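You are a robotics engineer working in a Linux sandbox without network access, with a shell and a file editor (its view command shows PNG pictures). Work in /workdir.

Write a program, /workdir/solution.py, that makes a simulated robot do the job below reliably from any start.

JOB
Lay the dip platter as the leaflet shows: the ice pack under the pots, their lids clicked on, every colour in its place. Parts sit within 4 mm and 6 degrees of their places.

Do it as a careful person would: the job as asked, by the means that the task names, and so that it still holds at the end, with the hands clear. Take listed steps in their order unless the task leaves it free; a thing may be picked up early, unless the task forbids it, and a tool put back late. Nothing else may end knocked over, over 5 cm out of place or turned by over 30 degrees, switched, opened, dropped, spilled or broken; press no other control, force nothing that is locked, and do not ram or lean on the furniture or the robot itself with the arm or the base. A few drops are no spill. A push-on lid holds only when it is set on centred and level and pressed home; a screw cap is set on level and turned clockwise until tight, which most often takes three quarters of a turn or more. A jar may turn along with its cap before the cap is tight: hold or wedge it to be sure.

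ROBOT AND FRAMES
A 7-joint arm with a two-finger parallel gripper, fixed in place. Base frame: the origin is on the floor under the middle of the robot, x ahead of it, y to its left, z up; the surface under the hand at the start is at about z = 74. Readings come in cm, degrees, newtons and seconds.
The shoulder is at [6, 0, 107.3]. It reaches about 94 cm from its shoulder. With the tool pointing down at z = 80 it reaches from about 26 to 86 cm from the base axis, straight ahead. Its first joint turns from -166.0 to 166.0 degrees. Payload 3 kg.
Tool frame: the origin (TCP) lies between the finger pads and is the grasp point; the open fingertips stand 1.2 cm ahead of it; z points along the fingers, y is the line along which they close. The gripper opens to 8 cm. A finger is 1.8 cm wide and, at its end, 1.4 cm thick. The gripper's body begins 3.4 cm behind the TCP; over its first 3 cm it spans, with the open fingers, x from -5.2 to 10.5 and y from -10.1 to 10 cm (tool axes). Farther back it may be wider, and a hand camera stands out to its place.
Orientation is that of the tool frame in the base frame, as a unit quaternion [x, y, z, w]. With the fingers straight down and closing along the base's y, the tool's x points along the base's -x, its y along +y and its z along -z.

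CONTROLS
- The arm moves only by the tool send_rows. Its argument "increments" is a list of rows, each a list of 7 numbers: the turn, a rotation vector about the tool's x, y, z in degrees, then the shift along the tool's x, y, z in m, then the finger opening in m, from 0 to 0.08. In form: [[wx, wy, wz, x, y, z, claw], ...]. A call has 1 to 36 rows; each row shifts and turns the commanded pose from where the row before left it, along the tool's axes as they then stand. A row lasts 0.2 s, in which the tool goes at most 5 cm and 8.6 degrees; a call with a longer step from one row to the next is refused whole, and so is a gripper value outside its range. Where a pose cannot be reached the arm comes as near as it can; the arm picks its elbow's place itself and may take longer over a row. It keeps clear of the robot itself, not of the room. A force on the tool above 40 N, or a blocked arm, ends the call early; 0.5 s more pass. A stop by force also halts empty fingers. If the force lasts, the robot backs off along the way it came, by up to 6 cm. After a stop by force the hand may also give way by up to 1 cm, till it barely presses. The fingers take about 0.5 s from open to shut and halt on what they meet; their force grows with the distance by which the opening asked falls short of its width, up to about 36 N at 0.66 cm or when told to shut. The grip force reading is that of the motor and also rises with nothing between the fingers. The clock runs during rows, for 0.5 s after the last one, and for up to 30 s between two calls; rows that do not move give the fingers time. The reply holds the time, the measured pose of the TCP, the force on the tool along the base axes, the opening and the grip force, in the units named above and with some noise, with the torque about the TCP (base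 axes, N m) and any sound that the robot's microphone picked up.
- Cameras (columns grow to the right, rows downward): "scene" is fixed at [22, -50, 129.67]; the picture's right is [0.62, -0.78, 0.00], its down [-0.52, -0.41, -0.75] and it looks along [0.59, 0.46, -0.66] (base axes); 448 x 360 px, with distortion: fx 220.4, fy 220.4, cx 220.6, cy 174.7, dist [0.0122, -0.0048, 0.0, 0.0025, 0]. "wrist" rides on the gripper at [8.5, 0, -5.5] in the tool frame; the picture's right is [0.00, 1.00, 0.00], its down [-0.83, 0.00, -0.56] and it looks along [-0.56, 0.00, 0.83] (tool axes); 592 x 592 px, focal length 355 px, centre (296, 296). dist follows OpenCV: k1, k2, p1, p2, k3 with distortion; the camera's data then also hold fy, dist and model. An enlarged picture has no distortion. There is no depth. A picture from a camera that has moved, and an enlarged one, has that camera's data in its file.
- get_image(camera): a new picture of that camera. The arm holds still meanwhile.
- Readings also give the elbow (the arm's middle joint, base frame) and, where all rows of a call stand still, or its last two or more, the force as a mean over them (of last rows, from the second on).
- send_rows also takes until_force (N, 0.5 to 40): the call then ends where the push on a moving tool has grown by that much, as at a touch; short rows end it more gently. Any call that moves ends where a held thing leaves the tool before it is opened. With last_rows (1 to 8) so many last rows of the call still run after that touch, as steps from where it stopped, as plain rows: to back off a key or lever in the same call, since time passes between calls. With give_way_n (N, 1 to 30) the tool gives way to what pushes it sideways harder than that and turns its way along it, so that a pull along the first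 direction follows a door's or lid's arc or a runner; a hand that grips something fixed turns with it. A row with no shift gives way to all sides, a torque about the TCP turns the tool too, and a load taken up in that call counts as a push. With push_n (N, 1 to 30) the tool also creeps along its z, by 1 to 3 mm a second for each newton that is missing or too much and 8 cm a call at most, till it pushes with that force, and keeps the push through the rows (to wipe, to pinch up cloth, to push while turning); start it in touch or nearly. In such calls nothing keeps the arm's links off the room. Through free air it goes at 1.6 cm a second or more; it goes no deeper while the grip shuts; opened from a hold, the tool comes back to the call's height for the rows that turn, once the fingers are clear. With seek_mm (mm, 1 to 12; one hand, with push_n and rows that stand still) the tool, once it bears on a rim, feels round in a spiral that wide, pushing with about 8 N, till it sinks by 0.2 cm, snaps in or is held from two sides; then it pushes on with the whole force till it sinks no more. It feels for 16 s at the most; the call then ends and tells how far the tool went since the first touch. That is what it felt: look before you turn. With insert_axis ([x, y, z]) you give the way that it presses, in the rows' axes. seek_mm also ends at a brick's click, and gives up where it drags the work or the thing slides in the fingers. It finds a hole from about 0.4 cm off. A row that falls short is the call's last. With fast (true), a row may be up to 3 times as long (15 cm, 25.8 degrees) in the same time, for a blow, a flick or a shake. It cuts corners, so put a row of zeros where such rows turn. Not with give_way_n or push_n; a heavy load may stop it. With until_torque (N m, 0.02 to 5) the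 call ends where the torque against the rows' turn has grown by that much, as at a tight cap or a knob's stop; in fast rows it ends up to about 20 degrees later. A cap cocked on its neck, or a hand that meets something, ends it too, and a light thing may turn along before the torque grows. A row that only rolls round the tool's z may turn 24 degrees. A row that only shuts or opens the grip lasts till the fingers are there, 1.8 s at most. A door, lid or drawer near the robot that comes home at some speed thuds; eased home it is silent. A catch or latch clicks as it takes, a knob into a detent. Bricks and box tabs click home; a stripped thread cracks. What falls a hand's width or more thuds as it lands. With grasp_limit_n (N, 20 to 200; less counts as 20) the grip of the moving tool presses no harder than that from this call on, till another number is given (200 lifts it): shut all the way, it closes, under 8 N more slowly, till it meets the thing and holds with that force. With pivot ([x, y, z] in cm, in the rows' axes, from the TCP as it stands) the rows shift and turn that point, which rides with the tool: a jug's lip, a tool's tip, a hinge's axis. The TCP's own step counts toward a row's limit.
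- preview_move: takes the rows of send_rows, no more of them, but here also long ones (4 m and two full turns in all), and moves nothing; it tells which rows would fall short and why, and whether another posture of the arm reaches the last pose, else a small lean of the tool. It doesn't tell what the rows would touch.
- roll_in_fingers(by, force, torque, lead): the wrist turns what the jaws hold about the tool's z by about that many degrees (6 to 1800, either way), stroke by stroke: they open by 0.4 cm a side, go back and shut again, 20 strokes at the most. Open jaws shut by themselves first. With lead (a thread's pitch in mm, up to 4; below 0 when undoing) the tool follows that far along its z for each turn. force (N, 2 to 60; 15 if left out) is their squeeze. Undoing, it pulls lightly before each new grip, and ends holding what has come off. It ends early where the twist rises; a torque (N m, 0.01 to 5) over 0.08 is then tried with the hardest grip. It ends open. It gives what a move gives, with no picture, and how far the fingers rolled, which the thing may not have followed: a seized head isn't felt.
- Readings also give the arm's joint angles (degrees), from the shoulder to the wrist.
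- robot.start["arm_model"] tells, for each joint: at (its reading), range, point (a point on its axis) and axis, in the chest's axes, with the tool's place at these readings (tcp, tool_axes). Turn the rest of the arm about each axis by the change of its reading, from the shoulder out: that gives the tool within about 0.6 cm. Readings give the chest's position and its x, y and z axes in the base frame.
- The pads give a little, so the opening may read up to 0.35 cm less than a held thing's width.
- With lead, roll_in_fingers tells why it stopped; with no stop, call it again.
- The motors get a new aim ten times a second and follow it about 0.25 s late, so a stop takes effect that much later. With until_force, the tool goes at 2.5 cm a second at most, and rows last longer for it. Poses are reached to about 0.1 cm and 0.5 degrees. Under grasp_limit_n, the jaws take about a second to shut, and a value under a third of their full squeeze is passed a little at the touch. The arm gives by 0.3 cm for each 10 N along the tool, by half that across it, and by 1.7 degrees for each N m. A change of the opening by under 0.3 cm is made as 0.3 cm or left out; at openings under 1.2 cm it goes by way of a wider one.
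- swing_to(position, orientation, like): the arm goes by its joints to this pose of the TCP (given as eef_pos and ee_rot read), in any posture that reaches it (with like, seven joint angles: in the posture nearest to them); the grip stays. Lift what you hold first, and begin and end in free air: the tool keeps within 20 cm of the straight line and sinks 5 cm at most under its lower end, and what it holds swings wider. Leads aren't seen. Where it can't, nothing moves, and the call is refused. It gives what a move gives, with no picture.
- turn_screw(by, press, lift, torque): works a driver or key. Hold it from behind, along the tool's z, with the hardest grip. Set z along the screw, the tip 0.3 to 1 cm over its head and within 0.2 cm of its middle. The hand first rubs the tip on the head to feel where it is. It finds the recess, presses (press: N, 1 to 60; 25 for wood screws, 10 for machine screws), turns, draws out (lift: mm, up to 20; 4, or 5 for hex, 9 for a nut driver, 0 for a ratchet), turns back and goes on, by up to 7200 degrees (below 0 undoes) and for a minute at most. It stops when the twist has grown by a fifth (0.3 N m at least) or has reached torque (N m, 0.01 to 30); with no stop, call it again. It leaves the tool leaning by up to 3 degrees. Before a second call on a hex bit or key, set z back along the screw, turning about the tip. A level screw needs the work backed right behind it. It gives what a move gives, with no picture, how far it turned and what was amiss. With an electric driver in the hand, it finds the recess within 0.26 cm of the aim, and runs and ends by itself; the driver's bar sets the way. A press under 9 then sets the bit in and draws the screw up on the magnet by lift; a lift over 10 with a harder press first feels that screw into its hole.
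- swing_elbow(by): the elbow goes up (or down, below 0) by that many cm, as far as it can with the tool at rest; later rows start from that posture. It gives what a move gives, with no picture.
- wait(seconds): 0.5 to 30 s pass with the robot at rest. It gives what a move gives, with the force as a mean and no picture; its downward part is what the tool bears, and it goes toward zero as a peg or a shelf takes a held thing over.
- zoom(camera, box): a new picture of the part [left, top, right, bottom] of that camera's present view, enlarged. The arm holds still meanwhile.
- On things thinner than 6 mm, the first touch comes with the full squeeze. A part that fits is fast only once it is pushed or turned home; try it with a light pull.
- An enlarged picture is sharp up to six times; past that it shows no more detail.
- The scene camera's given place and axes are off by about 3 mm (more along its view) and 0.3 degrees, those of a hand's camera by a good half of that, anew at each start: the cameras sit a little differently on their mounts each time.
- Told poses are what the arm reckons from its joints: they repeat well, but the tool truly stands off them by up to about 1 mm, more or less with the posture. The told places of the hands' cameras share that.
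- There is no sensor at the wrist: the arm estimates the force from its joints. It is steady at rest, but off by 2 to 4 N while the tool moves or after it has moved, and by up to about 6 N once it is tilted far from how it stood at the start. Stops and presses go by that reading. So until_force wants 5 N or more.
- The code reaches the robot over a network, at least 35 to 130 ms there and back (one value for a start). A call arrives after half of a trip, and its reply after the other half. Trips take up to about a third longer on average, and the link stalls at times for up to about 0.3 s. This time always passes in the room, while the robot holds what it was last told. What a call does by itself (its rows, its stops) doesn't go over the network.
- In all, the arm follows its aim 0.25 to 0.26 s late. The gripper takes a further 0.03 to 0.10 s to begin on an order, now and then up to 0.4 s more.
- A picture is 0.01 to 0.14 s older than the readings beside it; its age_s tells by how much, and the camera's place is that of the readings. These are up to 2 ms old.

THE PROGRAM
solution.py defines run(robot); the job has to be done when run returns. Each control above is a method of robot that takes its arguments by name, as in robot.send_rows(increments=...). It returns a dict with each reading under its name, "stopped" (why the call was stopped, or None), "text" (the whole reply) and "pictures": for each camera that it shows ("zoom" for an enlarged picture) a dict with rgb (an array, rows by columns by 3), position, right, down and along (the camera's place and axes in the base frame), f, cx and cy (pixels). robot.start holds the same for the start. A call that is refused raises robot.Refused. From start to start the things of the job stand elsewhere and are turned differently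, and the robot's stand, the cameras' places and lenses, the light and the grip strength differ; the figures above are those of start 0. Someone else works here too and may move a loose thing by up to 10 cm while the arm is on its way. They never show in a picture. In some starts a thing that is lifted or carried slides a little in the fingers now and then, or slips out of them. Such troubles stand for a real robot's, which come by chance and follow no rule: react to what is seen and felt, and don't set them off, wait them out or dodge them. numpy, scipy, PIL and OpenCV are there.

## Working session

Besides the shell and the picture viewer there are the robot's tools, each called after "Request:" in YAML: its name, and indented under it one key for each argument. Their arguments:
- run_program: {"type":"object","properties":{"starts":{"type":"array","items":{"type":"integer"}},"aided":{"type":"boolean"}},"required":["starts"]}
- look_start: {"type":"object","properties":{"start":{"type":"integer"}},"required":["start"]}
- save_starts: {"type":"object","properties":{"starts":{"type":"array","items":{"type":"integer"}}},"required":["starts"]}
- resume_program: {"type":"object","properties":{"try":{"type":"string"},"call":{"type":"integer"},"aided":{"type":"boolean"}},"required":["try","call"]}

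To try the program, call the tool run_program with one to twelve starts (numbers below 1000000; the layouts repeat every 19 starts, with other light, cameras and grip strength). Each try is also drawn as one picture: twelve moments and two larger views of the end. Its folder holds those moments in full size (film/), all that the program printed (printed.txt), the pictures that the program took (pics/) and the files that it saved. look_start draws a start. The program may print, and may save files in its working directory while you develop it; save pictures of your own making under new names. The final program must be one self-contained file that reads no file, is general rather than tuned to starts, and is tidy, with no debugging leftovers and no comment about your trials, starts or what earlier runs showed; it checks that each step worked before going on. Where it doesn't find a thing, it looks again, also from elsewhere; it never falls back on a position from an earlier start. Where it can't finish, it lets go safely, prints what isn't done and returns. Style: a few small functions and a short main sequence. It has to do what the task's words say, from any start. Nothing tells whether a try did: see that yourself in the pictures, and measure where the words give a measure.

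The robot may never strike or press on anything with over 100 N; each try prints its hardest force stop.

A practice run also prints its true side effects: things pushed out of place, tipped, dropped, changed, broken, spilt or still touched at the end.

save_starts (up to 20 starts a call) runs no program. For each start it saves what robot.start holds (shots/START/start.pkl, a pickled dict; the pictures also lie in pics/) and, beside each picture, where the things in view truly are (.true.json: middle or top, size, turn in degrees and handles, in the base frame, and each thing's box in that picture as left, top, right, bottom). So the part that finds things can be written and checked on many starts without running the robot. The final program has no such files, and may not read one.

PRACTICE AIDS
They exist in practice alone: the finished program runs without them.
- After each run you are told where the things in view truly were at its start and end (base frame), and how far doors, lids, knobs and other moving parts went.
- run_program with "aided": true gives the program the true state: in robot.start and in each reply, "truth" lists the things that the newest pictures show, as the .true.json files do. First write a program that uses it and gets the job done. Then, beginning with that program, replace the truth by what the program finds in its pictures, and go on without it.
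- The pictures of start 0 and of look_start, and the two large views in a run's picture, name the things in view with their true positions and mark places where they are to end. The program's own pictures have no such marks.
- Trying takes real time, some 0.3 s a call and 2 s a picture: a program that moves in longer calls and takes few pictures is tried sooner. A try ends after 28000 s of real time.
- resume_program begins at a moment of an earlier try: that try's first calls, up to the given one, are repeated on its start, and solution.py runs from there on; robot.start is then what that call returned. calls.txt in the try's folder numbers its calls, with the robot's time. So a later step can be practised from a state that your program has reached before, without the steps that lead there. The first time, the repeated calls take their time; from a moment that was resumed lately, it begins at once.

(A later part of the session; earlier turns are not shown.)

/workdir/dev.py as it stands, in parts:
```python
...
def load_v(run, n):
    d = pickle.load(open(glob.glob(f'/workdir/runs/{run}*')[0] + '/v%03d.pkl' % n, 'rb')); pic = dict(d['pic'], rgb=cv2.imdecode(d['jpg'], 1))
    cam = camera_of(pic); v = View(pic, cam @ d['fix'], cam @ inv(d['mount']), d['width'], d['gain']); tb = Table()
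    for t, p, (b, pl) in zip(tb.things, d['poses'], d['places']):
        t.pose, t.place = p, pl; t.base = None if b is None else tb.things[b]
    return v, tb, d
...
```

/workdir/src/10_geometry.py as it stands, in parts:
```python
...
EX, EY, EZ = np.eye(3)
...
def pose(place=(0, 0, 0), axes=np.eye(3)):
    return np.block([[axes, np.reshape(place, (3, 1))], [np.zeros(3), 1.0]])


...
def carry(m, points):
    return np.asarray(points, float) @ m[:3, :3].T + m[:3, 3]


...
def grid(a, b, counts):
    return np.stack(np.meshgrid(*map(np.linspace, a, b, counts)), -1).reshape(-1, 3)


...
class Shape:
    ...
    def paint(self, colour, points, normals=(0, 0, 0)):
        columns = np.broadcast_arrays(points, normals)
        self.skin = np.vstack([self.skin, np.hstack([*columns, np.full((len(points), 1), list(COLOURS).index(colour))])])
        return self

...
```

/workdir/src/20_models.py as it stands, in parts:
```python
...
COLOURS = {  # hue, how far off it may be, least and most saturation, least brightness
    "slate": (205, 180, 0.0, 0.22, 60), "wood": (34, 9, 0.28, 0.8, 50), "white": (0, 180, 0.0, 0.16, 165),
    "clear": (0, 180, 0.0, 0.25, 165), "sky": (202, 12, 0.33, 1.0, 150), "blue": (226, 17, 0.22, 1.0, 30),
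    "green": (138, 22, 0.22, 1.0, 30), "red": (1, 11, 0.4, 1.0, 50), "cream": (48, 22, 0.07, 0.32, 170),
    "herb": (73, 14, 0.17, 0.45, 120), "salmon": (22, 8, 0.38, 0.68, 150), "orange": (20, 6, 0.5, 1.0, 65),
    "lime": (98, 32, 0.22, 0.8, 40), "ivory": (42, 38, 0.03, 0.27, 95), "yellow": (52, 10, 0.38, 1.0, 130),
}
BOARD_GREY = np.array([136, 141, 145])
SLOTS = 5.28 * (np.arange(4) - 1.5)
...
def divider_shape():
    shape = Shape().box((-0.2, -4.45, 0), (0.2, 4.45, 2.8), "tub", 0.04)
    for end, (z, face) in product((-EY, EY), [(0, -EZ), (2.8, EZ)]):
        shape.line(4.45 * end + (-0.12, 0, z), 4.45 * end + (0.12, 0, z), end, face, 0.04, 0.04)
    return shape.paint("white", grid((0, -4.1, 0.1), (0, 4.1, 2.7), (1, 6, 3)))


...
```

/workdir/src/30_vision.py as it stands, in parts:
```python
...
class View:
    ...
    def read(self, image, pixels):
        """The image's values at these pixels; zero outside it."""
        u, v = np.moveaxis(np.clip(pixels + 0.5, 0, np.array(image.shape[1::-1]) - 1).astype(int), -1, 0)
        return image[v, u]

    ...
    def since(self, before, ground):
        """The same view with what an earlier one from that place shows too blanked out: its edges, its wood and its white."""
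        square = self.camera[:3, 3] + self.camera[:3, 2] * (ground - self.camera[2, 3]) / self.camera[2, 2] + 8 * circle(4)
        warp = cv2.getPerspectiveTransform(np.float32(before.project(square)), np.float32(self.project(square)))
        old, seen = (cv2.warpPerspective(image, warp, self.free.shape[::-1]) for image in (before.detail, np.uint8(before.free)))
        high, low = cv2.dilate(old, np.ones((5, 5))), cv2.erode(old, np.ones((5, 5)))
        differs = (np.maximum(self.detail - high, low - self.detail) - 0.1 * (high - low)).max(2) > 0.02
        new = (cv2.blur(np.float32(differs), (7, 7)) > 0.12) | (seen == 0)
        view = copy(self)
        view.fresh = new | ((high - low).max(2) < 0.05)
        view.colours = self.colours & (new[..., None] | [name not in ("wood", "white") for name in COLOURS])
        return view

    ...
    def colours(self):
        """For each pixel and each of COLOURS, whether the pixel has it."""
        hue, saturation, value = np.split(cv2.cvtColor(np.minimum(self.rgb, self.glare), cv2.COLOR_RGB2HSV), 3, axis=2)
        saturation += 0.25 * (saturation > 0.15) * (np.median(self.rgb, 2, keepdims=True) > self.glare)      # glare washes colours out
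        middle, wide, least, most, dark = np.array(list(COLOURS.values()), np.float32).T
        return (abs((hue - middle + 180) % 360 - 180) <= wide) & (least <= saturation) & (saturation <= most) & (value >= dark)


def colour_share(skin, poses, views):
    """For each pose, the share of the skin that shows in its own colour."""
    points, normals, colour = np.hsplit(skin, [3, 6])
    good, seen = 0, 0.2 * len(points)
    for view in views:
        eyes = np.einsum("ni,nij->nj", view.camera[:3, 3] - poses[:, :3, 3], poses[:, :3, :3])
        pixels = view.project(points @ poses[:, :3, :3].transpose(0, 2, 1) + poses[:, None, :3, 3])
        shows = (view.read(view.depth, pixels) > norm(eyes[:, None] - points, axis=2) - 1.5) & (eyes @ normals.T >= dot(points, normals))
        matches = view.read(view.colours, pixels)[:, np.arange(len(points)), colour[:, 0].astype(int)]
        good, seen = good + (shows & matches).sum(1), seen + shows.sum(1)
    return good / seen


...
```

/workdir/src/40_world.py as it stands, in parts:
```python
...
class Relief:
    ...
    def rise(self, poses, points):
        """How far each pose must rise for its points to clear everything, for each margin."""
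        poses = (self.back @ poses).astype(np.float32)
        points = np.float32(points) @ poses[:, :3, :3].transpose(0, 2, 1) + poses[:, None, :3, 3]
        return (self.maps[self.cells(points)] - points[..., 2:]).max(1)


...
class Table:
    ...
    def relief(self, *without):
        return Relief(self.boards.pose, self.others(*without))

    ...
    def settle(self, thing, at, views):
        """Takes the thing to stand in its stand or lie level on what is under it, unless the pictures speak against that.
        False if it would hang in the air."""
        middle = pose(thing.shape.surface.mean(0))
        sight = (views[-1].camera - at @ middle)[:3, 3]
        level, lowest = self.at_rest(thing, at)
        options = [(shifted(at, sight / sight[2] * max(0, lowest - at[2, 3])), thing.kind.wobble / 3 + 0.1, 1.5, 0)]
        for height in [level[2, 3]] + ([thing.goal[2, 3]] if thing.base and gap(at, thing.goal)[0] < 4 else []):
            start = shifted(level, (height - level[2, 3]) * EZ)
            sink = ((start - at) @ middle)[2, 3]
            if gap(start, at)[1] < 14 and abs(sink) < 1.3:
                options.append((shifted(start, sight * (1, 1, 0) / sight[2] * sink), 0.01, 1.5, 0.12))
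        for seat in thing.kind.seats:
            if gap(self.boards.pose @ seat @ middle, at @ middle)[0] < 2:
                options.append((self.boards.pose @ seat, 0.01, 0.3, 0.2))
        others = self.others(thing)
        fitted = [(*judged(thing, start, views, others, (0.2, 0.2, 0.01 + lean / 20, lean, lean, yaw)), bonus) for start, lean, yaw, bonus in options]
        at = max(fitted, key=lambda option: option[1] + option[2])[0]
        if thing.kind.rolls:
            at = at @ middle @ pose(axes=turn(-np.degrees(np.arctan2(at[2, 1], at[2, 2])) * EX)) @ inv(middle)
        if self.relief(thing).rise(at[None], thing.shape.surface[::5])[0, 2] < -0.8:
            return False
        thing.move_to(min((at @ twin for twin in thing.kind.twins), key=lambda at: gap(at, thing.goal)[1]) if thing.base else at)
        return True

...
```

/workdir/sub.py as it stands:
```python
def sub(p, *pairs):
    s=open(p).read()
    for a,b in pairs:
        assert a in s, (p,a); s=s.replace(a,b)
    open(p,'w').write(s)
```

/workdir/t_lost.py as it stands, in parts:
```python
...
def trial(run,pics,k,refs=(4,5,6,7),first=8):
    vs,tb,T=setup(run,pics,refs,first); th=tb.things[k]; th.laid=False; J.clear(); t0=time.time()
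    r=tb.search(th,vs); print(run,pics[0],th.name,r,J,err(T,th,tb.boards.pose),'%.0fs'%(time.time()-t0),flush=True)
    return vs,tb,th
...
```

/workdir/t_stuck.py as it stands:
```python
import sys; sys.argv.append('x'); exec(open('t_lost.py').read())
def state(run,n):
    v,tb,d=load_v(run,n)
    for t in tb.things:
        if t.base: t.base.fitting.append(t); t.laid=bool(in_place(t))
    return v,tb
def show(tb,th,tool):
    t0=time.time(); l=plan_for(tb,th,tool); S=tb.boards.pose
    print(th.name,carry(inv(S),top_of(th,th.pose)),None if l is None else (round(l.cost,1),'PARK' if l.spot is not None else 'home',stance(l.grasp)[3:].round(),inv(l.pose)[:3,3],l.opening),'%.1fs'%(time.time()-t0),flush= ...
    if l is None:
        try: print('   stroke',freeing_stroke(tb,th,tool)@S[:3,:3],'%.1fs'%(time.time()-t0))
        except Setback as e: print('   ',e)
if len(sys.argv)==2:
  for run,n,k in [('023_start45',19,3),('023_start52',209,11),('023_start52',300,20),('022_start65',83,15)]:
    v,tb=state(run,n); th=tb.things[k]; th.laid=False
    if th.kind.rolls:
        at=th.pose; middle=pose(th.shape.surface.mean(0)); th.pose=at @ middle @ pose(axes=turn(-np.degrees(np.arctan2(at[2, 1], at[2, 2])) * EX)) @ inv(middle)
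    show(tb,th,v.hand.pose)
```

```bash
cd /workdir && du -sh runs; df -h . | tail -1; for d in runs/02[3-9]* runs/030*; do grep -A1 -E " survey$" $d/log.txt 2>/dev/null | grep "search divider" | sed "s|^|$(basename $d) |" | cut -c1-190; done
```

```text
8.1G	runs
/dev/vda        252G  9.7G   72G  12% /
023_start52 228 c1191 t2045 search divider True [0.92, 0.49, 0.58, 0.47, 0.93, 0.85, 0.85, 0.44] [-7.75 25.14  0.8 ] ERR [ 0.04 -0.02 -0.59] yaw -1.7 tilt 0/8
026_start47 575 c2601 t5437 search divider True [0.53, 0.15, 0.25, 0.39, 0.28, 0.8, 0.77, 0.32] [-5.49 -1.56  2.19] ERR [-0.   -0.1   0.05] yaw 4.8 tilt 88/90
026_start47 597 c2700 t5669 search divider True [0.43, 0.1, 0.41, 0.7, 0.72, 0.7, 0.72, 0.72] [-10.24  20.78   1.16] ERR [ 0.02 -0.07  0.14] yaw 1.1 tilt 70/113
026_start47 652 c3036 t6209 search divider True [0.41, 0.32, 0.27, 0.18, 0.73, 0.81, 0.8, 0.8] [-11.64  37.49   0.8 ] ERR [-0.03 -0.12 -0.01] yaw -0.1 tilt 0/0
026_start47 684 c3192 t6538 search divider True [0.14, 0.53, 0.26, 0.24, 0.48, 0.76, 0.56, 0.57] [-4.55  2.7   1.22] ERR [ 0.09  0.02 -0.16] yaw 0.7 tilt 6/8
026_start47 699 c3286 t6710 search divider True [0.27, 0.19, 0.18, 0.16, 0.77, 0.77, 0.77, 0.77] [-11.63  36.99   0.8 ] ERR [-0.01 -0.01 -0.01] yaw -0.2 tilt 0/0
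026_start47 723 c3413 t6935 search divider True [0.31, 0.54, 0.66, 0.66, 0.37, 0.35, 0.39, 0.71] [-5.3   6.77  0.99] ERR [-0.48 -0.07  0.  ] yaw 0.3 tilt 74/106
026_start47 738 c3505 t7103 search divider True [0.36, 0.06, 0.3, 0.48, 0.7, 0.64, 0.65, 0.7] [-11.62  24.03   0.8 ] ERR [ 0.02 -0.06 -0.01] yaw 0.1 tilt 0/180
026_start47 753 c3594 t7263 search divider True [0.44, 0.27, 0.23, 0.17, 0.81, 0.81, 0.8, 0.77] [-11.61  36.95   0.8 ] ERR [ 0.02 -0.05 -0.03] yaw -0.3 tilt 0/180
026_start47 768 c3688 t7427 search divider True [0.35, 0.31, 0.48, 0.29, 0.81, 0.82, 0.82, 0.8] [-11.64  36.88   0.8 ] ERR [ 0.01 -0.02 -0.03] yaw 0.6 tilt 0/180
026_start47 788 c3799 t7634 search divider True [0.26, 0.19, 0.23, 0.29, 0.2, 0.8, 0.82] [-4.74  6.87  1.  ] ERR [ 0.06 -0.07  0.01] yaw 0.7 tilt 74/108
026_start50 192 c997 t1776 search divider True [0.16, 0.48, 0.35, 0.85, 0.84, 0.85, 0.83, 0.54] [-15.05  36.23   0.22] ERR [ 0.03 -0.01  0.04] yaw -0.4 tilt 90/90
026_start50 202 c1046 t1872 search divider True [0.74, 0.31, 0.35, 0.74, 0.38, 0.75, 0.49, 0.64] [-12.97  13.12   0.76] ERR [-0.01 -0.07  0.1 ] yaw 1.5 tilt 90/82
026_start50 217 c1124 t2018 search divider False [0.24, 0.17, 0.36, 0.41, 0.31, 0.4, 0.18, 0.24] [-4.57  8.11  9.27] (true far [63.4 15.  76.2])
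026_start50 236 c1217 t2222 search divider True [0.49, 0.47, 0.49, 0.27, 0.87, 0.88, 0.87, 0.66] [-20.3   22.96   0.22] ERR [ 0.07 -0.08 -0.08] yaw -0.8 tilt 90/90
026_start50 255 c1312 t2399 search divider True [0.14, 0.13, 0.15, 0.02, 0.83, 0.83, 0.83, 0.52] [-15.06  36.22   0.22] ERR [-0.   -0.03 -0.05] yaw -0.7 tilt 90/90
026_start50 264 c1357 t2499 search divider True [0.36, 0.25, 0.37, 0.47, 0.33, 0.35, 0.37, 0.43] [5.46 7.27 9.32] (true far [63.4 15.  76.2])
026_start50 273 c1402 t2592 search divider True [0.35, 0.17, 0.24, 0.55, 0.28, 0.34, 0.53, 0.4] [ 4.99  4.3  13.3 ] (true far [63.4  8.2 76.2])
026_start50 282 c1443 t2681 search divider False [0.27, 0.28, 0.36, 0.15, 0.44, 0.18, 0.17, 0.32] [ 5.29  4.45 13.73] (true far [63.4  8.2 76.2])
026_start50 296 c1503 t2816 search divider False [0.21, 0.28, 0.25, 0.38, 0.3, 0.22, 0.19, 0.28] [11.4   6.32 10.91] (true far [63.4 15.  76.2])
026_start50 310 c1563 t2957 search divider False [0.28, 0.27, 0.24, 0.42, 0.3, 0.34, 0.23, 0.3] [11.36  6.08 10.83] (true far [63.4 15.  76.2])
026_start50 324 c1625 t3102 search divider True [0.35, 0.29, 0.37, 0.52, 0.18, 0.39, 0.4, 0.47] [5.39 7.93 8.55] (true far [63.4 15.  76.2])
026_start50 333 c1665 t3184 search divider True [0.21, 0.19, 0.47, 0.52, 0.19, 0.32, 0.53, 0.51] [5.78 7.32 9.09] (true far [63.4 15.  76.2])
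026_start50 341 c1700 t3255 search divider True [0.26, 0.17, 0.26, 0.18, 0.27, 0.22, 0.24, 0.4] [  8.97 -12.36   8.15] (true far [63.4  2.9 76.2])
026_start50 349 c1733 t3328 search divider False [0.28, 0.21, 0.27, 0.41, 0.26, 0.17, 0.22, 0.22] [  8.96 -12.35   8.16] (true far [63.4  2.9 76.2])
026_start50 363 c1795 t3468 search divider True [0.33, 0.17, 0.43, 0.32, 0.49, 0.25, 0.18, 0.4] [ 6.07  4.49 12.68] (true far [63.4  8.2 76.2])
026_start50 371 c1830 t3539 search divider True [0.25, 0.16, 0.5, 0.37, 0.12, 0.23, 0.2, 0.43] [ 4.77  3.4  14.4 ] (true far [63.4  8.2 76.2])
026_start50 380 c1877 t3645 search divider True [0.35, 0.21, 0.27, 0.24, 0.35, 0.29, 0.53, 0.43] [5.98 8.45 8.73] (true far [63.4 15.  76.2])
026_start50 388 c1912 t3716 search divider True [0.19, 0.2, 0.26, 0.21, 0.13, 0.46, 0.42, 0.54] [ 4.1   4.38 15.37] (true far [63.4  8.2 76.2])
026_start50 397 c1954 t3814 search divider False [0.36, 0.36, 0.28, 0.31, 0.29, 0.4, 0.26, 0.22] [ 4.07  4.68 14.82] (true far [63.4  8.2 76.2])
026_start50 411 c2014 t3944 search divider False [0.23, 0.24, 0.21, 0.29, 0.21, 0.22, 0.17, 0.2] [5.89 0.68 8.75] (true far [63.4  8.2 76.2])
026_start50 425 c2074 t4087 search divider False [0.23, 0.22, 0.15, 0.32, 0.25, 0.22, 0.26, 0.33] [11.12  2.31  9.11] (true far [63.4  8.2 76.2])
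026_start50 439 c2136 t4228 search divider True [0.16, 0.17, 0.44, 0.26, 0.21, 0.36, 0.51, 0.38] [ 6.06  5.01 12.72] (true far [63.4  8.2 76.2])
026_start50 447 c2171 t4298 search divider False [0.2, 0.21, 0.18, 0.2, 0.2, 0.17, 0.22, 0.23] [ 6.06  5.01 12.71] (true far [63.4  8.2 76.2])
026_start50 461 c2231 t4436 search divider False [0.39, 0.21, 0.21, 0.2, 0.19, 0.34, 0.33, 0.25] [7.63 8.61 9.64] (true far [63.4 15.  76.2])
026_start50 475 c2293 t4582 search divider True [0.21, 0.26, 0.47, 0.21, 0.46, 0.43, 0.35, 0.44] [ 7.13  5.6  11.39] (true far [63.4 15.  76.2])
026_start50 483 c2328 t4654 search divider False [0.24, 0.22, 0.34, 0.28, 0.21, 0.23, 0.17, 0.43] [ 7.12  5.6  11.38] (true far [63.4 15.  76.2])
026_start50 497 c2388 t4798 search divider False [0.19, 0.22, 0.21, 0.15, 0.19, 0.17, 0.28, 0.22] [6.62 3.59 7.86] (true far [63.4  8.2 76.2])
026_start50 511 c2448 t4945 search divider False [0.3, 0.25, 0.34, 0.16, 0.24, 0.34, 0.22, 0.21] [-37.37  46.2    3.71] (true far [51.7 42.1 74.2])
026_start50 525 c2506 t5079 search divider True [0.38, 0.46, 0.43, 0.36, 0.38, 0.53, 0.28, 0.23] [-36.44  63.26   0.67] (true far [51.7 42.1 74.2])
026_start50 533 c2539 t5156 search divider False [0.28, 0.24, 0.4, 0.36, 0.31, 0.4, 0.17, 0.3] [-36.45  63.23   0.66] (true far [51.7 42.1 74.2])
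026_start50 547 c2599 t5293 search divider False [0.2, 0.34, 0.28, 0.44, 0.43, 0.32, 0.29, 0.27] [-34.89  47.79   1.59] (true far [51.7 42.1 74.2])
026_start50 561 c2657 t5423 search divider True [0.42, 0.43, 0.43, 0.49, 0.42, 0.69, 0.34, 0.64] [-53.8   22.15   0.87] (true far [51.7 42.1 74.2])
026_start50 570 c2702 t5525 search divider False [0.29, 0.29, 0.3, 0.23, 0.37, 0.3, 0.15, 0.45] [-51.71  25.32   0.41] (true far [51.7 42.1 74.2])
026_start50 584 c2760 t5663 search divider True [0.48, 0.5, 0.38, 0.3, 0.39, 0.35, 0.45, 0.34] [-53.03  37.78   1.54] (true far [51.7 42.1 74.2])
026_start50 592 c2793 t5744 search divider True [0.71, 0.28, 0.46, 0.5, 0.63, 0.33, 0.35, 0.74] [-71.52  42.63   0.98] (true far [51.7 42.1 74.2])
026_start50 600 c2828 t5823 search divider False [0.24, 0.25, 0.18, 0.23, 0.4, 0.37, 0.24, 0.22] [-71.48  42.62   1.07] (true far [51.7 42.1 74.2])
026_start50 621 c2919 t6050 search divider False [0.24, 0.36, 0.34, 0.31, 0.17, 0.13, 0.29, 0.35] [ 8.29  0.94 11.35] (true far [63.4  2.9 76.2])
026_start50 664 c3135 t6498 search divider True [0.47, 0.26, 0.49, 0.4, 0.26, 0.18, 0.27, 0.47] [ 6.06  7.97 10.95] (true far [63.4 15.  76.2])
026_start51 104 c596 t1030 search divider True [0.76, 0.54, 0.51, 0.48, 0.45, 0.77, 0.63, 0.49] [-10.85  23.37   1.04] ERR [ 0.01  0.03 -0.06] yaw 0.9 tilt 79/107
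026_start51 118 c667 t1164 search divider True [0.42, 0.29, 0.61, 0.36, 0.55, 0.31, 0.4, 0.45] [-7.72 23.99  0.8 ] ERR [-0.23  0.08  0.01] yaw -0.0 tilt 0/9
026_start51 127 c706 t1260 search divider True [0.54, 0.0, 0.01, 0.79, 0.81, 0.52, 0.53, 0.51] [-7.24 23.93  0.76] ERR [ 0.25  0.05 -0.02] yaw -0.0 tilt 1/9
026_start51 136 c745 t1326 search divider True [0.51, 0.0, 0.01, 0.78, 0.82, 0.81, 0.81, 0.47] [-7.3  23.95  0.8 ] ERR [0.21 0.06 0.01] yaw 0.4 tilt 0/9
026_start51 145 c788 t1400 search divider True [0.76, 0.0, 0.06, 0.53, 0.8, 0.76, 0.77, 0.77] [-7.69 23.96  0.8 ] ERR [0.01 0.06 0.01] yaw 0.1 tilt 0/0
026_start51 167 c903 t1581 search divider True [0.35, 0.13, 0.34, 0.78, 0.75, 0.76, 0.78, 0.2] [-11.76  23.41   1.04] ERR [-0.01  0.02 -0.02] yaw -0.4 tilt 76/108
026_start51 179 c959 t1690 search divider True [0.33, 0.32, 0.75, 0.76, 0.76, 0.66, 0.76, 0.32] [-12.92  23.48   1.08] ERR [-0.01  0.03  0.04] yaw 0.3 tilt 74/108
026_start51 195 c1036 t1840 search divider True [0.2, 0.09, 0.18, 0.1, 0.81, 0.84, 0.85, 0.35] [-27.23  25.99   4.64] ERR [0.25 0.22 0.14] yaw -83.2 tilt 90/90
026_start53 566 c2547 t5615 search divider True [0.24, 0.32, 0.31, 0.42, 0.23, 0.67, 0.2, 0.86] [-8.78 13.3   2.45] ERR [ 0.    0.   -0.09] yaw -0.4 tilt 0/0
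026_start53 586 c2650 t5804 search divider True [0.37, 0.33, 0.66, 0.65, 0.47, 0.69, 0.35, 0.2] [-5.11 11.52  1.97] ERR [-0.08  0.01  0.03] yaw -10.8 tilt 91/90
030_start58  69 c426 t728 search divider True [0.73, 0.73, 0.73, 0.4, 0.27, 0.4, 0.74, 0.5] [-15.83  12.67   0.48] ERR [-0.03  0.05  0.03] yaw -1.6 tilt 82/79
030_start58  89 c532 t922 search divider False [0.03, 0.04, 0.05, 0.07, 0.1, 0.29, 0.07, 0.06] [-4.72  8.15  9.38] (true far [61.7 14.6 77.2])
030_start58 109 c615 t1116 search divider True [0.48, 0.45, 0.47, 0.5, 0.58, 0.48, 0.52, 0.58] [-52.48 -22.9    1.25] (true far [51.9 19.6 74.6])
030_start58 117 c648 t1188 search divider True [0.3, 0.26, 0.39, 0.36, 0.12, 0.41, 0.35, 0.41] [-7.74 23.64  0.8 ] (true far [51.9 19.6 74.6])
030_start58 125 c683 t1268 search divider False [0.08, 0.09, 0.15, 0.25, 0.22, 0.05, 0.04, 0.17] [-7.75 23.64  0.79] (true far [51.9 19.6 74.6])
030_start58 145 c766 t1467 search divider True [0.3, 0.45, 0.32, 0.27, 0.42, 0.54, 0.36, 0.62] [-33.52  66.76   0.75] (true far [51.9 19.6 74.6])
030_start58 153 c800 t1548 search divider True [0.48, 0.41, 0.31, 0.2, 0.4, 0.14, 0.27, 0.48] [-50.44  70.62   0.95] (true far [51.9 19.6 74.6])
030_start84  65 c412 t679 search divider True [0.73, 0.21, 0.17, 0.14, 0.16, 0.71, 0.25, 0.25] [-6.95  0.31  1.74] ERR [ 0.02  0.09 -0.1 ] yaw -0.8 tilt 13/13
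030_start84  80 c488 t817 search divider True [0.19, 0.7, 0.54, 0.62, 0.72, 0.25, 0.69, 0.75] [-9.71 16.31  0.17] ERR [ 0.12  0.04 -0.01] yaw -0.3 tilt 54/126
030_start84  93 c559 t988 search divider True [0.25, 0.09, 0.71, 0.75, 0.69, 0.31, 0.49, 0.81] [-9.62 14.11  0.2 ] ERR [0.1  0.07 0.01] yaw 0.4 tilt 90/90
030_start84 101 c600 t1109 search divider True [0.18, 0.15, 0.22, 0.2, 0.02, 0.81, 0.47, 0.81] [-13.    16.79   0.2 ] ERR [ 0.16  0.08 -0.02] yaw -0.0 tilt 90/90
030_start86 112 c670 t1205 search divider True [0.27, 0.23, 0.75, 0.58, 0.75, 0.49, 0.76, 0.39] [-5.63  1.06  1.76] ERR [ 0.03 -0.04 -0.02] yaw 8.2 tilt 81/100
030_start86 121 c709 t1287 search divider True [0.27, 0.24, 0.23, 0.76, 0.76, 0.75, 0.76, 0.45] [-5.64  1.08  1.74] ERR [ 0.04 -0.03 -0.04] yaw 7.9 tilt 81/100
030_start86 130 c748 t1369 search divider True [0.39, 0.3, 0.78, 0.8, 0.77, 0.74, 0.76, 0.37] [-5.63  1.07  1.79] ERR [ 0.02 -0.03 -0.01] yaw 8.4 tilt 81/100
030_start86 144 c816 t1492 search divider True [0.76, 0.78, 0.27, 0.24, 0.27, 0.31, 0.81, 0.85] [-27.51  -0.1    0.2 ] ERR [ 0.06 -0.13  0.01] yaw 0.4 tilt 90/90
030_start86 164 c919 t1675 search divider True [0.79, 0.81, 0.68, 0.35, 0.48, 0.45, 0.8, 0.34] [-10.55  36.77   1.07] ERR [ 0.1  -0.08 -0.03] yaw 0.1 tilt 72/111
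030_start86 175 c976 t1796 search divider True [0.29, 0.38, 0.27, 0.28, 0.32, 0.26, 0.1, 0.66] [-26.07  45.95   4.4 ] (true far [18.9 71.7 75.5])
030_start86 183 c1009 t1866 search divider True [0.51, 0.46, 0.48, 0.38, 0.47, 0.34, 0.49, 0.49] [-15.1   63.89   4.48] (true far [18.9 71.7 75.5])
030_start86 191 c1042 t1945 search divider True [0.34, 0.44, 0.46, 0.31, 0.33, 0.22, 0.19, 0.43] [-11.09  72.96   4.48] (true far [18.9 71.7 75.5])
030_start86 200 c1081 t2042 search divider True [0.51, 0.75, 0.62, 0.7, 0.73, 0.59, 0.78, 0.35] [-10.51  36.77   1.02] ERR [ 0.14 -0.03 -0.08] yaw 0.4 tilt 73/111
030_start86 208 c1122 t2151 search divider True [0.23, 0.35, 0.26, 0.41, 0.03, 0.81, 0.83] [-10.86  37.41   0.96] ERR [ 0.09  0.01 -0.07] yaw -0.6 tilt 73/108
030_start86 216 c1165 t2246 search divider True [0.78, 0.68, 0.78, 0.62, 0.53, 0.4, 0.44, 0.77] [-10.94  36.99   1.  ] ERR [ 0.06 -0.05 -0.06] yaw -0.3 tilt 74/107
030_start86 225 c1208 t2340 search divider True [0.62, 0.54, 0.61, 0.52, 0.47, 0.76, 0.84, 0.32] [-9.06 36.96  0.82] 
030_start86 238 c1269 t2463 search divider False [0.14, 0.05, 0.05, 0.29, 0.08, 0.29, 0.08, 0.12] [-9.48 76.16  4.51] (true far [42.5 54.4 76.2])
030_start86 252 c1327 t2594 search divider True [0.41, 0.42, 0.41, 0.44, 0.48, 0.34, 0.42, 0.12] [-5.17 72.6   1.35] (true far [42.5 54.4 76.2])
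030_start86 260 c1360 t2671 search divider True [0.4, 0.44, 0.4, 0.57, 0.34, 0.64, 0.38, 0.05] [-6.54 73.73  1.5 ] (true far [42.5 54.4 76.2])
030_start86 268 c1395 t2752 search divider True [0.33, 0.12, 0.09, 0.36, 0.2, 0.35, 0.25, 0.46] [ 4.98 42.35  2.63] (true far [42.5 54.4 76.2])
030_start86 276 c1428 t2820 search divider True [0.4, 0.51, 0.39, 0.44, 0.52, 0.57, 0.47, 0.35] [-0.38 59.08  4.54] (true far [42.5 54.4 76.2])
030_start86 284 c1461 t2899 search divider True [0.39, 0.39, 0.45, 0.46, 0.44, 0.47, 0.0, 0.54] [-6.97 69.25  0.29] (true far [42.5 54.4 76.2])
```

```bash
cd /workdir && cat t_v.py; O=0 python t_v.py 030_start58 -6 9 3 90 84 85 86 87 88 89; cp view/m.png view/a.png;  python t_v.py 030_start86 -25 2 2 120 169 170 171 172 173 174 175 178; cp view/m.png view/b.png
```

```text
import sys; sys.argv.append('x'); exec(open('t_stuck.py').read())
# t_v.py run x y z half pics... : crops round a station point, with the believed dividers/spoons drawn in
run=sys.argv[1]; x,y,z,half=map(float,sys.argv[2:6]); ims=[]
for n in map(int,sys.argv[6:-2]):
    v,tb=state(run,n); p=carry(tb.boards.pose,(x,y,z)); im=overlay(v,[t for t in tb.loose if gap(t.pose,pose(p))[0]<12 and not t.laid]) if os.environ.get('O') else None
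    ims.append(crop(v,p,half*v.focal/norm(p-v.camera[:3,3]),360,im,2 if im is not None else 1)); cv2.putText(ims[-1],str(n),(5,20),0,0.6,(255,0,0),2)
sheet(ims,min(4,len(ims)))
```

View /workdir/view/a.png

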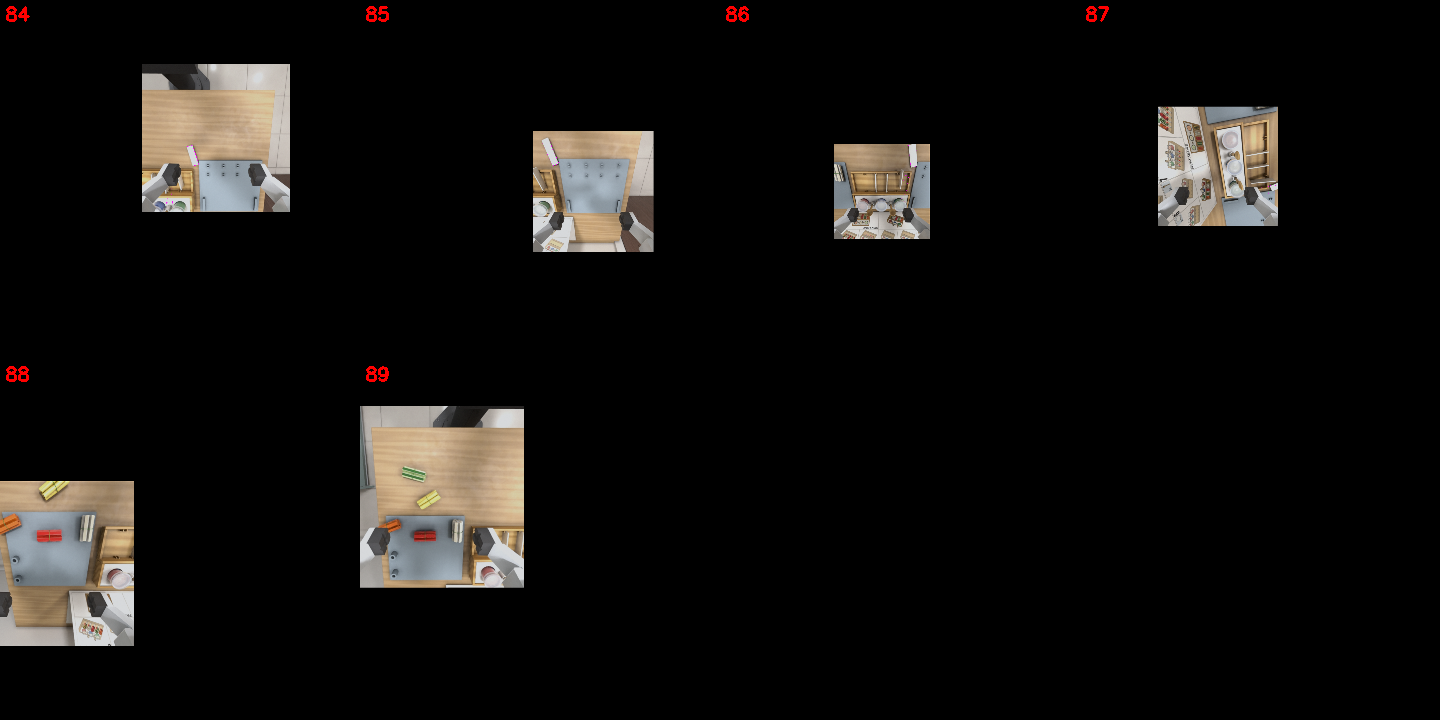

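View /workdir/view/b.png

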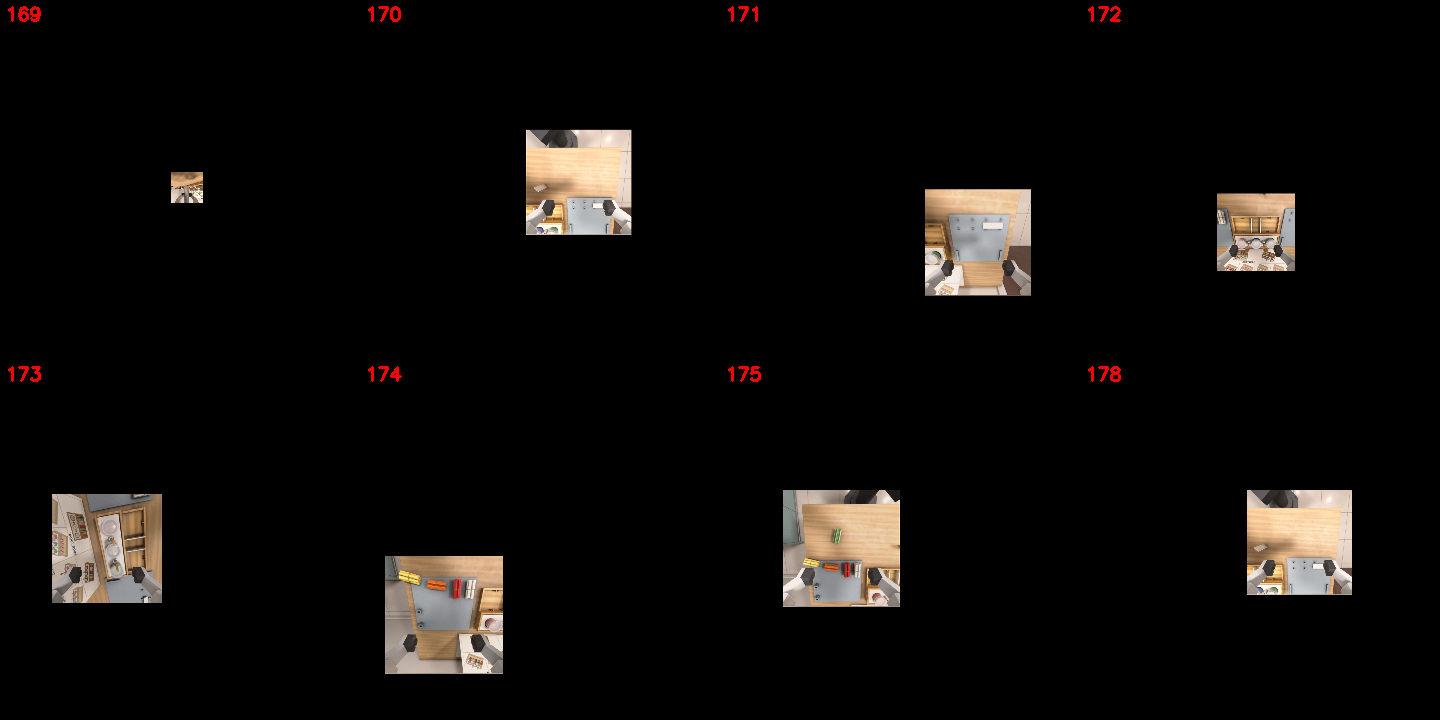

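```bash
cd /workdir && python t_v.py 030_start58 -6 9 3 9 84 86 87 89; cp view/m.png view/a.png;  python t_v.py 030_start86 -24 4 3 10 170 175 178 183; cp view/m.png view/b.png; python t_v.py 026_start50 -6 9 3 10 212 213 214 215; cp view/m.png view/c.png; python -c "
from PIL import Image
import numpy as np
Image.fromarray(np.vstack([np.array(Image.open('view/%s.png'%k)) for k in 'abc'])).save('view/m.png')"
```

```text
(no output)
```

View /workdir/view/m.png

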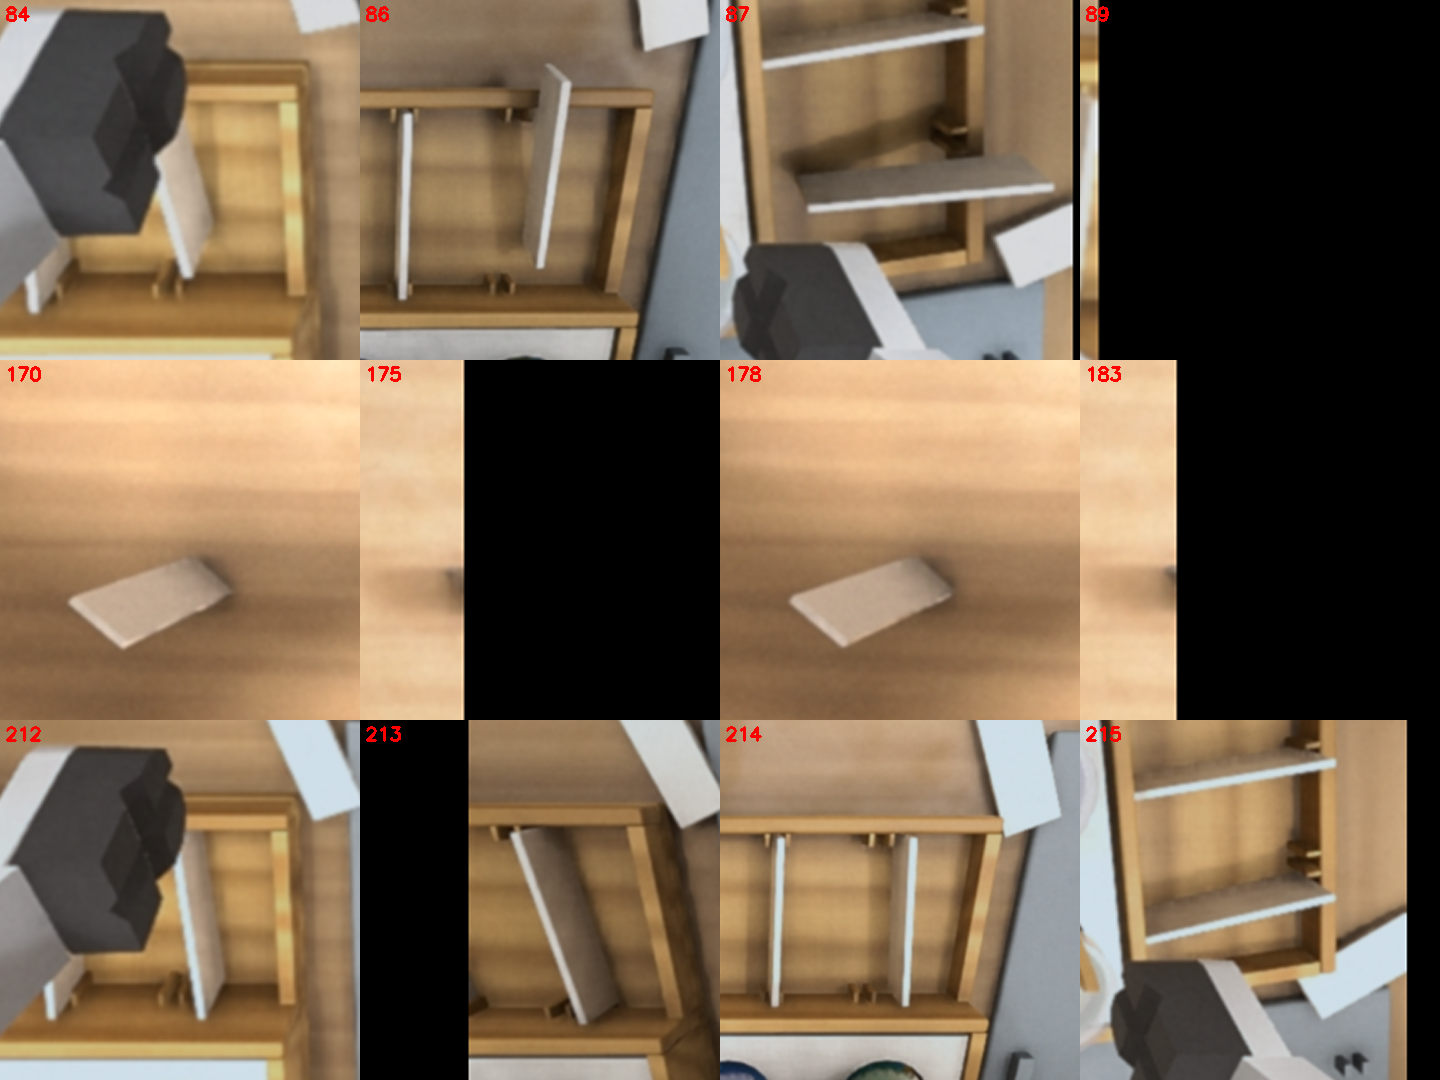

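```bash
cd /workdir && rm -rf src_v7 && cp -r src src_v7 && cat > t_div.py <<'E'
import sys; sys.argv.append('x'); exec(open('t_lost.py').read())
C=[('030_start58',89),('026_start50',217),('030_start86',175),('026_start50',264),('030_start86',238),('030_start58',69),('030_start84',65),('030_start84',80),('030_start84',93),('030_start86',112),('030_start86',144),('030_start86',164),('030_start86',208),('030_start86',225),
   ('026_start47',575),('026_start47',597),('026_start47',684),('026_start47',723),('026_start47',738),('026_start47',788),('026_start50',192),('026_start50',202),('026_start51',104),('026_start51',118),('026_start51',195),('026_start53',566),('026_start53',586)]
def which(run,n):
    a,b=(load_v(run,k)[1] for k in (n,n+1))
    d=[norm(a.things[i].pose-b.things[i].pose) for i in range(13,17)]
    if max(d)>1e-6: return 13+int(np.argmax(d))
    return 13+int(np.argmax([a.things[i].pose[2,3] for i in range(13,17)]))
sel=[int(a) for a in sys.argv[1:] if a.isdigit()] or range(len(C))
for k in sel:
    run,n=C[k]; print(k,end=' ')
    nv=6
    trial(run,list(range(n-5,n+1)),which(run,n),refs=range(4,10),first=10)
E
python - <<'E'
exec(open('/workdir/sub.py').read())
import os; os.chdir('/workdir')
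sub('src/20_models.py',
('''"yellow": (52, 10, 0.38, 1.0, 130),
''','''"yellow": (52, 10, 0.38, 1.0, 130),
    "beige": (28, 14, 0.1, 0.46, 70),
'''),
('''    return shape.paint("white", grid((0, -4.1, 0.1), (0, 4.1, 2.7), (1, 6, 3)))''',
'''    for face in -EX, EX:
        shape.paint("white", grid((0, -4.1, 0.1), (0, 4.1, 2.7), (1, 6, 3)) + 0.1 * face, face)
    return shape.paint("white", grid((0, -4.1, 0), (0, 4.1, 2.8), (1, 4, 2)), np.tile([-EZ, EZ], (4, 1)))'''))
sub('src/30_vision.py',
('''name not in ("wood", "white")''','''name not in ("wood", "white", "beige")'''),
('''    good, seen = 0, 0.2 * len(points)
    for view in views:
''','''    good, seen = 0, 0.2 * len(points)
    tinted = (colour[:, 0] == list(COLOURS).index("white")) & (abs(poses[:, 2, :3] @ normals.T) < 0.7 * norm(normals, axis=1))
    for view in views:
'''),
('''        matches = view.read(view.colours, pixels)[:, np.arange(len(points)), colour[:, 0].astype(int)]
''','''        colours = view.read(view.colours, pixels)
        matches = colours[:, np.arange(len(points)), colour[:, 0].astype(int)] | tinted & colours[..., -1]
'''))
sub('src/40_world.py',
('''        False if it would hang in the air."""''','''        False if it would hang in the air or be off the table."""'''),
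('''        if self.relief(thing).rise(at[None], thing.shape.surface[::5])[0, 2] < -0.8:
            return False''','''        off_table = (abs(carry(inv(self.boards.pose), (at @ middle)[:3, 3])[:2] - (-8, 0)) > (38, 48)).any()
        if off_table or self.relief(thing).rise(at[None], thing.shape.surface[::5])[0, 2] < -0.8:
            return False'''))
E
export OMP_NUM_THREADS=1; python -c "
exec(open('dev.py').read()); s=divider_shape(); print(s.skin[-8:])"; (timeout 500 python t_div.py 0 1 2 3 4 5 6 7 8 9 10 11 12 > /tmp/d1.txt 2>&1 &) ; timeout 500 python t_div.py 13 14 15 16 17 18 19 20 21 22 23 24 25 26 > /tmp/d2.txt 2>&1; sleep 20; cat /tmp/d1.txt /tmp/d2.txt | cut -c1-260
```

```text
[[ 0.   -4.1   0.   -0.   -0.   -1.    2.  ]
 [ 0.   -4.1   2.8   0.    0.    1.    2.  ]
 [ 0.   -1.37  0.   -0.   -0.   -1.    2.  ]
 [ 0.   -1.37  2.8   0.    0.    1.    2.  ]
 [ 0.    1.37  0.   -0.   -0.   -1.    2.  ]
 [ 0.    1.37  2.8   0.    0.    1.    2.  ]
 [ 0.    4.1   0.   -0.   -0.   -1.    2.  ]
 [ 0.    4.1   2.8   0.    0.    1.    2.  ]]
0 030_start58 84 divider True [0.2, 0.2, 0.24, 0.21, 0.24, 0.29, 0.85, 0.85, 0.37, 0.36] at [-6.44  9.03  3.22] ERR [-0.06 -0.02 -0.03] tilt 13/13 12s
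1 026_start50 212 divider True [0.14, 0.19, 0.18, 0.18, 0.2, 0.26, 0.85, 0.79, 0.89, 0.87, 0.87] at [-4.68  9.47  2.2 ] ERR [0.06 0.01 0.05] tilt 0/0 10s
2 030_start86 170 divider True [0.22, 0.34, 0.27, 0.27, 0.14, 0.83, 0.85, 0.79] at [-21.57   3.73   4.46] ERR [ 0.08 -0.12 -0.06] tilt 90/90 3s
3 026_start50 259 divider True [0.13, 0.13, 0.12, 0.15, 0.18, 0.4, 0.83, 0.6, 0.83, 0.88, 0.86] at [-4.65  9.45  2.21] ERR [ 0.04 -0.05 -0.05] tilt 0/0 11s
4 030_start86 233 divider True [0.25, 0.31, 0.27, 0.36, 0.13, 0.0, 0.22, 0.28, 0.31, 0.1, 0.31, 0.76, 0.35, 0.39, 0.19, 0.38, 0.27, 0.27, 0.08, 0.05, 0.1, 0.34, 0.23, 0.21, 0.47, 0.14, 0.77, 0.7] at [-21.56   3.74   4.46] ERR [ 0.03 -0.12 -0.06] tilt 90/90 33s
5 030_start58 64 divider True [0.0, 0.13, 0.0, 0.0, 0.11, 0.09, 0.39, 0.45, 0.37, 0.42, 0.45, 0.48, 0.47, 0.49, 0.43, 0.73, 0.73, 0.73, 0.46, 0.49, 0.71, 0.73, 0.5] at [-16.2   14.01   0.71] ERR [-0.03  0.05  0.02] tilt 82/79 32s
6 030_start84 60 divider True [0.17, 0.19, 0.0, 0.0, 0.11, 0.29, 0.73, 0.36, 0.48, 0.36, 0.38, 0.38, 0.12, 0.03, 0.12, 0.07, 0.73, 0.61, 0.21, 0.73, 0.55, 0.7, 0.41, 0.42] at [-6.56  0.36  3.16] ERR [ 0.02  0.09 -0.1 ] tilt 13/13 35s
7 030_start84 75 divider True [0.19, 0.19, 0.16, 0.0, 0.05, 0.09, 0.53, 0.38, 0.58, 0.34, 0.36, 0.56, 0.47, 0.69, 0.61, 0.71, 0.43, 0.15, 0.24, 0.27, 0.75] at [-9.6  15.2   0.99] ERR [ 0.13  0.04 -0.02] tilt 54/126 32s
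8 030_start84 88 divider True [0.28, 0.13, 0.22, 0.19, 0.02, 0.12, 0.35, 0.31, 0.47, 0.45, 0.37, 0.58, 0.41, 0.82, 0.49, 0.82] at [-9.99 15.48  0.2 ] ERR [ 0.09  0.06 -0.01] tilt 90/90 26s
9 030_start86 107 divider True [0.0, 0.27, 0.0, 0.0, 0.13, 0.16, 0.56, 0.44, 0.3, 0.36, 0.33, 0.43, 0.37, 0.77, 0.71, 0.75, 0.76, 0.44, 0.35, 0.47, 0.76] at [-6.33  2.26  1.98] ERR [ 0.02 -0.04 -0.03] tilt 79/100 35s
10 030_start86 139 divider True [0.0, 0.29, 0.0, 0.0, 0.03, 0.27, 0.59, 0.57, 0.61, 0.46, 0.45, 0.3, 0.5, 0.28, 0.82, 0.85, 0.87] at [-27.51   1.3    0.2 ] ERR [ 0.06 -0.12 -0.01] tilt 90/90 23s
11 030_start86 159 divider True [0.25, 0.52, 0.21, 0.37, 0.03, 0.16, 0.43, 0.38, 0.43, 0.55, 0.29, 0.3, 0.42, 0.44, 0.73, 0.8, 0.59, 0.81, 0.61, 0.51, 0.8, 0.52, 0.32] at [-9.06 36.82  1.46] ERR [ 0.12 -0.06 -0.03] tilt 77/111 37s
12 030_start86 203 divider True [0.23, 0.34, 0.28, 0.39, 0.03, 0.81, 0.83] at [-9.51 37.41  1.36] ERR [ 0.09  0.01 -0.06] tilt 73/108 3s
13 030_start86 220 divider True [0.24, 0.3, 0.27, 0.42, 0.03, 0.42, 0.7, 0.76, 0.67, 0.58, 0.54, 0.35, 0.5, 0.72, 0.37, 0.41, 0.22, 0.29, 0.37, 0.65, 0.65, 0.53, 0.53, 0.21, 0.76, 0.84, 0.33] no truth 34s
14 026_start47 570 divider True [0.13, 0.26, 0.0, 0.0, 0.19, 0.34, 0.28, 0.2, 0.37, 0.3, 0.34, 0.3, 0.28, 0.31, 0.78, 0.79, 0.37, 0.57, 0.26, 0.3, 0.77, 0.3] at [-5.74 -0.16  2.23] ERR [ 0.   -0.09  0.05] tilt 89/90 38s
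15 026_start47 592 divider True [0.22, 0.37, 0.32, 0.0, 0.01, 0.07, 0.31, 0.35, 0.33, 0.42, 0.29, 0.4, 0.37, 0.73, 0.57, 0.67, 0.72, 0.69, 0.7] at [-8.93 20.62  1.59] ERR [ 0.03 -0.07  0.08] tilt 73/113 33s
16 026_start47 679 divider True [0.18, 0.33, 0.23, 0.26, 0.52, 0.31, 0.64, 0.53, 0.41, 0.42, 0.1, 0.44, 0.42, 0.43, 0.27, 0.04, 0.19, 0.33, 0.14, 0.53, 0.68, 0.49, 0.47, 0.51, 0.79] at [-4.72  3.09  2.77] ERR [ 0.09  0.41 -0.02] tilt 18/8 36s
17 026_start47 718 divider True [0.24, 0.22, 0.22, 0.23, 0.32, 0.23, 0.32, 0.37, 0.46, 0.29, 0.38, 0.17, 0.34, 0.08, 0.59, 0.66, 0.67, 0.65, 0.25, 0.67, 0.28, 0.36, 0.8] at [-4.63  5.49  1.37] ERR [ 0.07 -0.02 -0.  ] tilt 74/106 35s
18 026_start47 733 divider True [0.69, 0.24, 0.19, 0.28, 0.12, 0.64, 0.76, 0.37, 0.16, 0.48, 0.36, 0.16, 0.53, 0.34, 0.22, 0.17, 0.33, 0.16, 0.28, 0.11, 0.14, 0.22, 0.17, 0.1, 0.21, 0.17, 0.71, 0.65, 0.7] at [-11.62  24.02   2.2 ] ERR [ 0.02 -0.06 -0.  ] tilt 
19 026_start47 783 divider True [0.24, 0.26, 0.22, 0.28, 0.4, 0.8, 0.81] at [-4.65  5.53  1.39] ERR [ 0.06 -0.07  0.01] tilt 74/108 3s
20 026_start50 187 divider True [0.0, 0.23, 0.0, 0.0, 0.02, 0.25, 0.49, 0.39, 0.5, 0.48, 0.46, 0.44, 0.39, 0.35, 0.83, 0.83, 0.83] at [-16.41  36.56   0.22] ERR [ 0.03 -0.01  0.04] tilt 90/90 26s
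21 026_start50 197 divider True [0.12, 0.13, 0.0, 0.0, 0.02, 0.05, 0.44, 0.39, 0.33, 0.39, 0.39, 0.35, 0.32, 0.74, 0.75, 0.42, 0.37, 0.41, 0.42, 0.75, 0.48] at [-13.53  14.44   0.68] ERR [ 0.01 -0.03  0.  ] tilt 83/82 31s
22 026_start51 99 divider True [0.0, 0.21, 0.0, 0.0, 0.12, 0.09, 0.51, 0.32, 0.37, 0.48, 0.45, 0.33, 0.27, 0.55, 0.4, 0.3, 0.36, 0.51, 0.46, 0.44, 0.17, 0.24, 0.17, 0.24, 0.46, 0.39] at [-11.38  23.45   5.25] ERR [ 0.26 -0.44  3.08] tilt 90/0 34s
23 026_start51 113 divider True [0.18, 0.22, 0.45, 0.0, 0.13, 0.5, 0.49, 0.52, 0.52, 0.67, 0.32, 0.2, 0.26, 0.22, 0.23, 0.43, 0.36, 0.26, 0.58, 0.33, 0.19, 0.39, 0.29, 0.67] at [-26.1   47.72   4.68] ERR [-18.51  10.79   2.52] tilt 77/0 32s
24 026_start51 190 divider True [0.11, 0.07, 0.01, 0.01, 0.03, 0.48, 0.28, 0.28, 0.28, 0.26, 0.29, 0.71, 0.75, 0.79, 0.53, 0.17, 0.3, 0.24, 0.19, 0.24, 0.28, 0.22, 0.44, 0.26, 0.83, 0.57] at [-26.74  24.8    4.54] ERR [0.14 0.29 0.02] tilt 91/90 30s
25 026_start53 561 divider True [0.2, 0.36, 0.0, 0.0, 0.07, 0.17, 0.86, 0.86] at [-8.73 13.31  3.86] ERR [ 0.    0.   -0.09] tilt 0/0 9s
26 026_start53 581 divider True [0.24, 0.27, 0.21, 0.27, 0.36, 0.27, 0.42, 0.35, 0.38, 0.22, 0.33, 0.37, 0.25, 0.16, 0.64, 0.65, 0.34, 0.32, 0.36, 0.69, 0.34, 0.19] at [-4.96 10.12  1.96] ERR [-0.08  0.01  0.03] tilt 91/90 32s
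```

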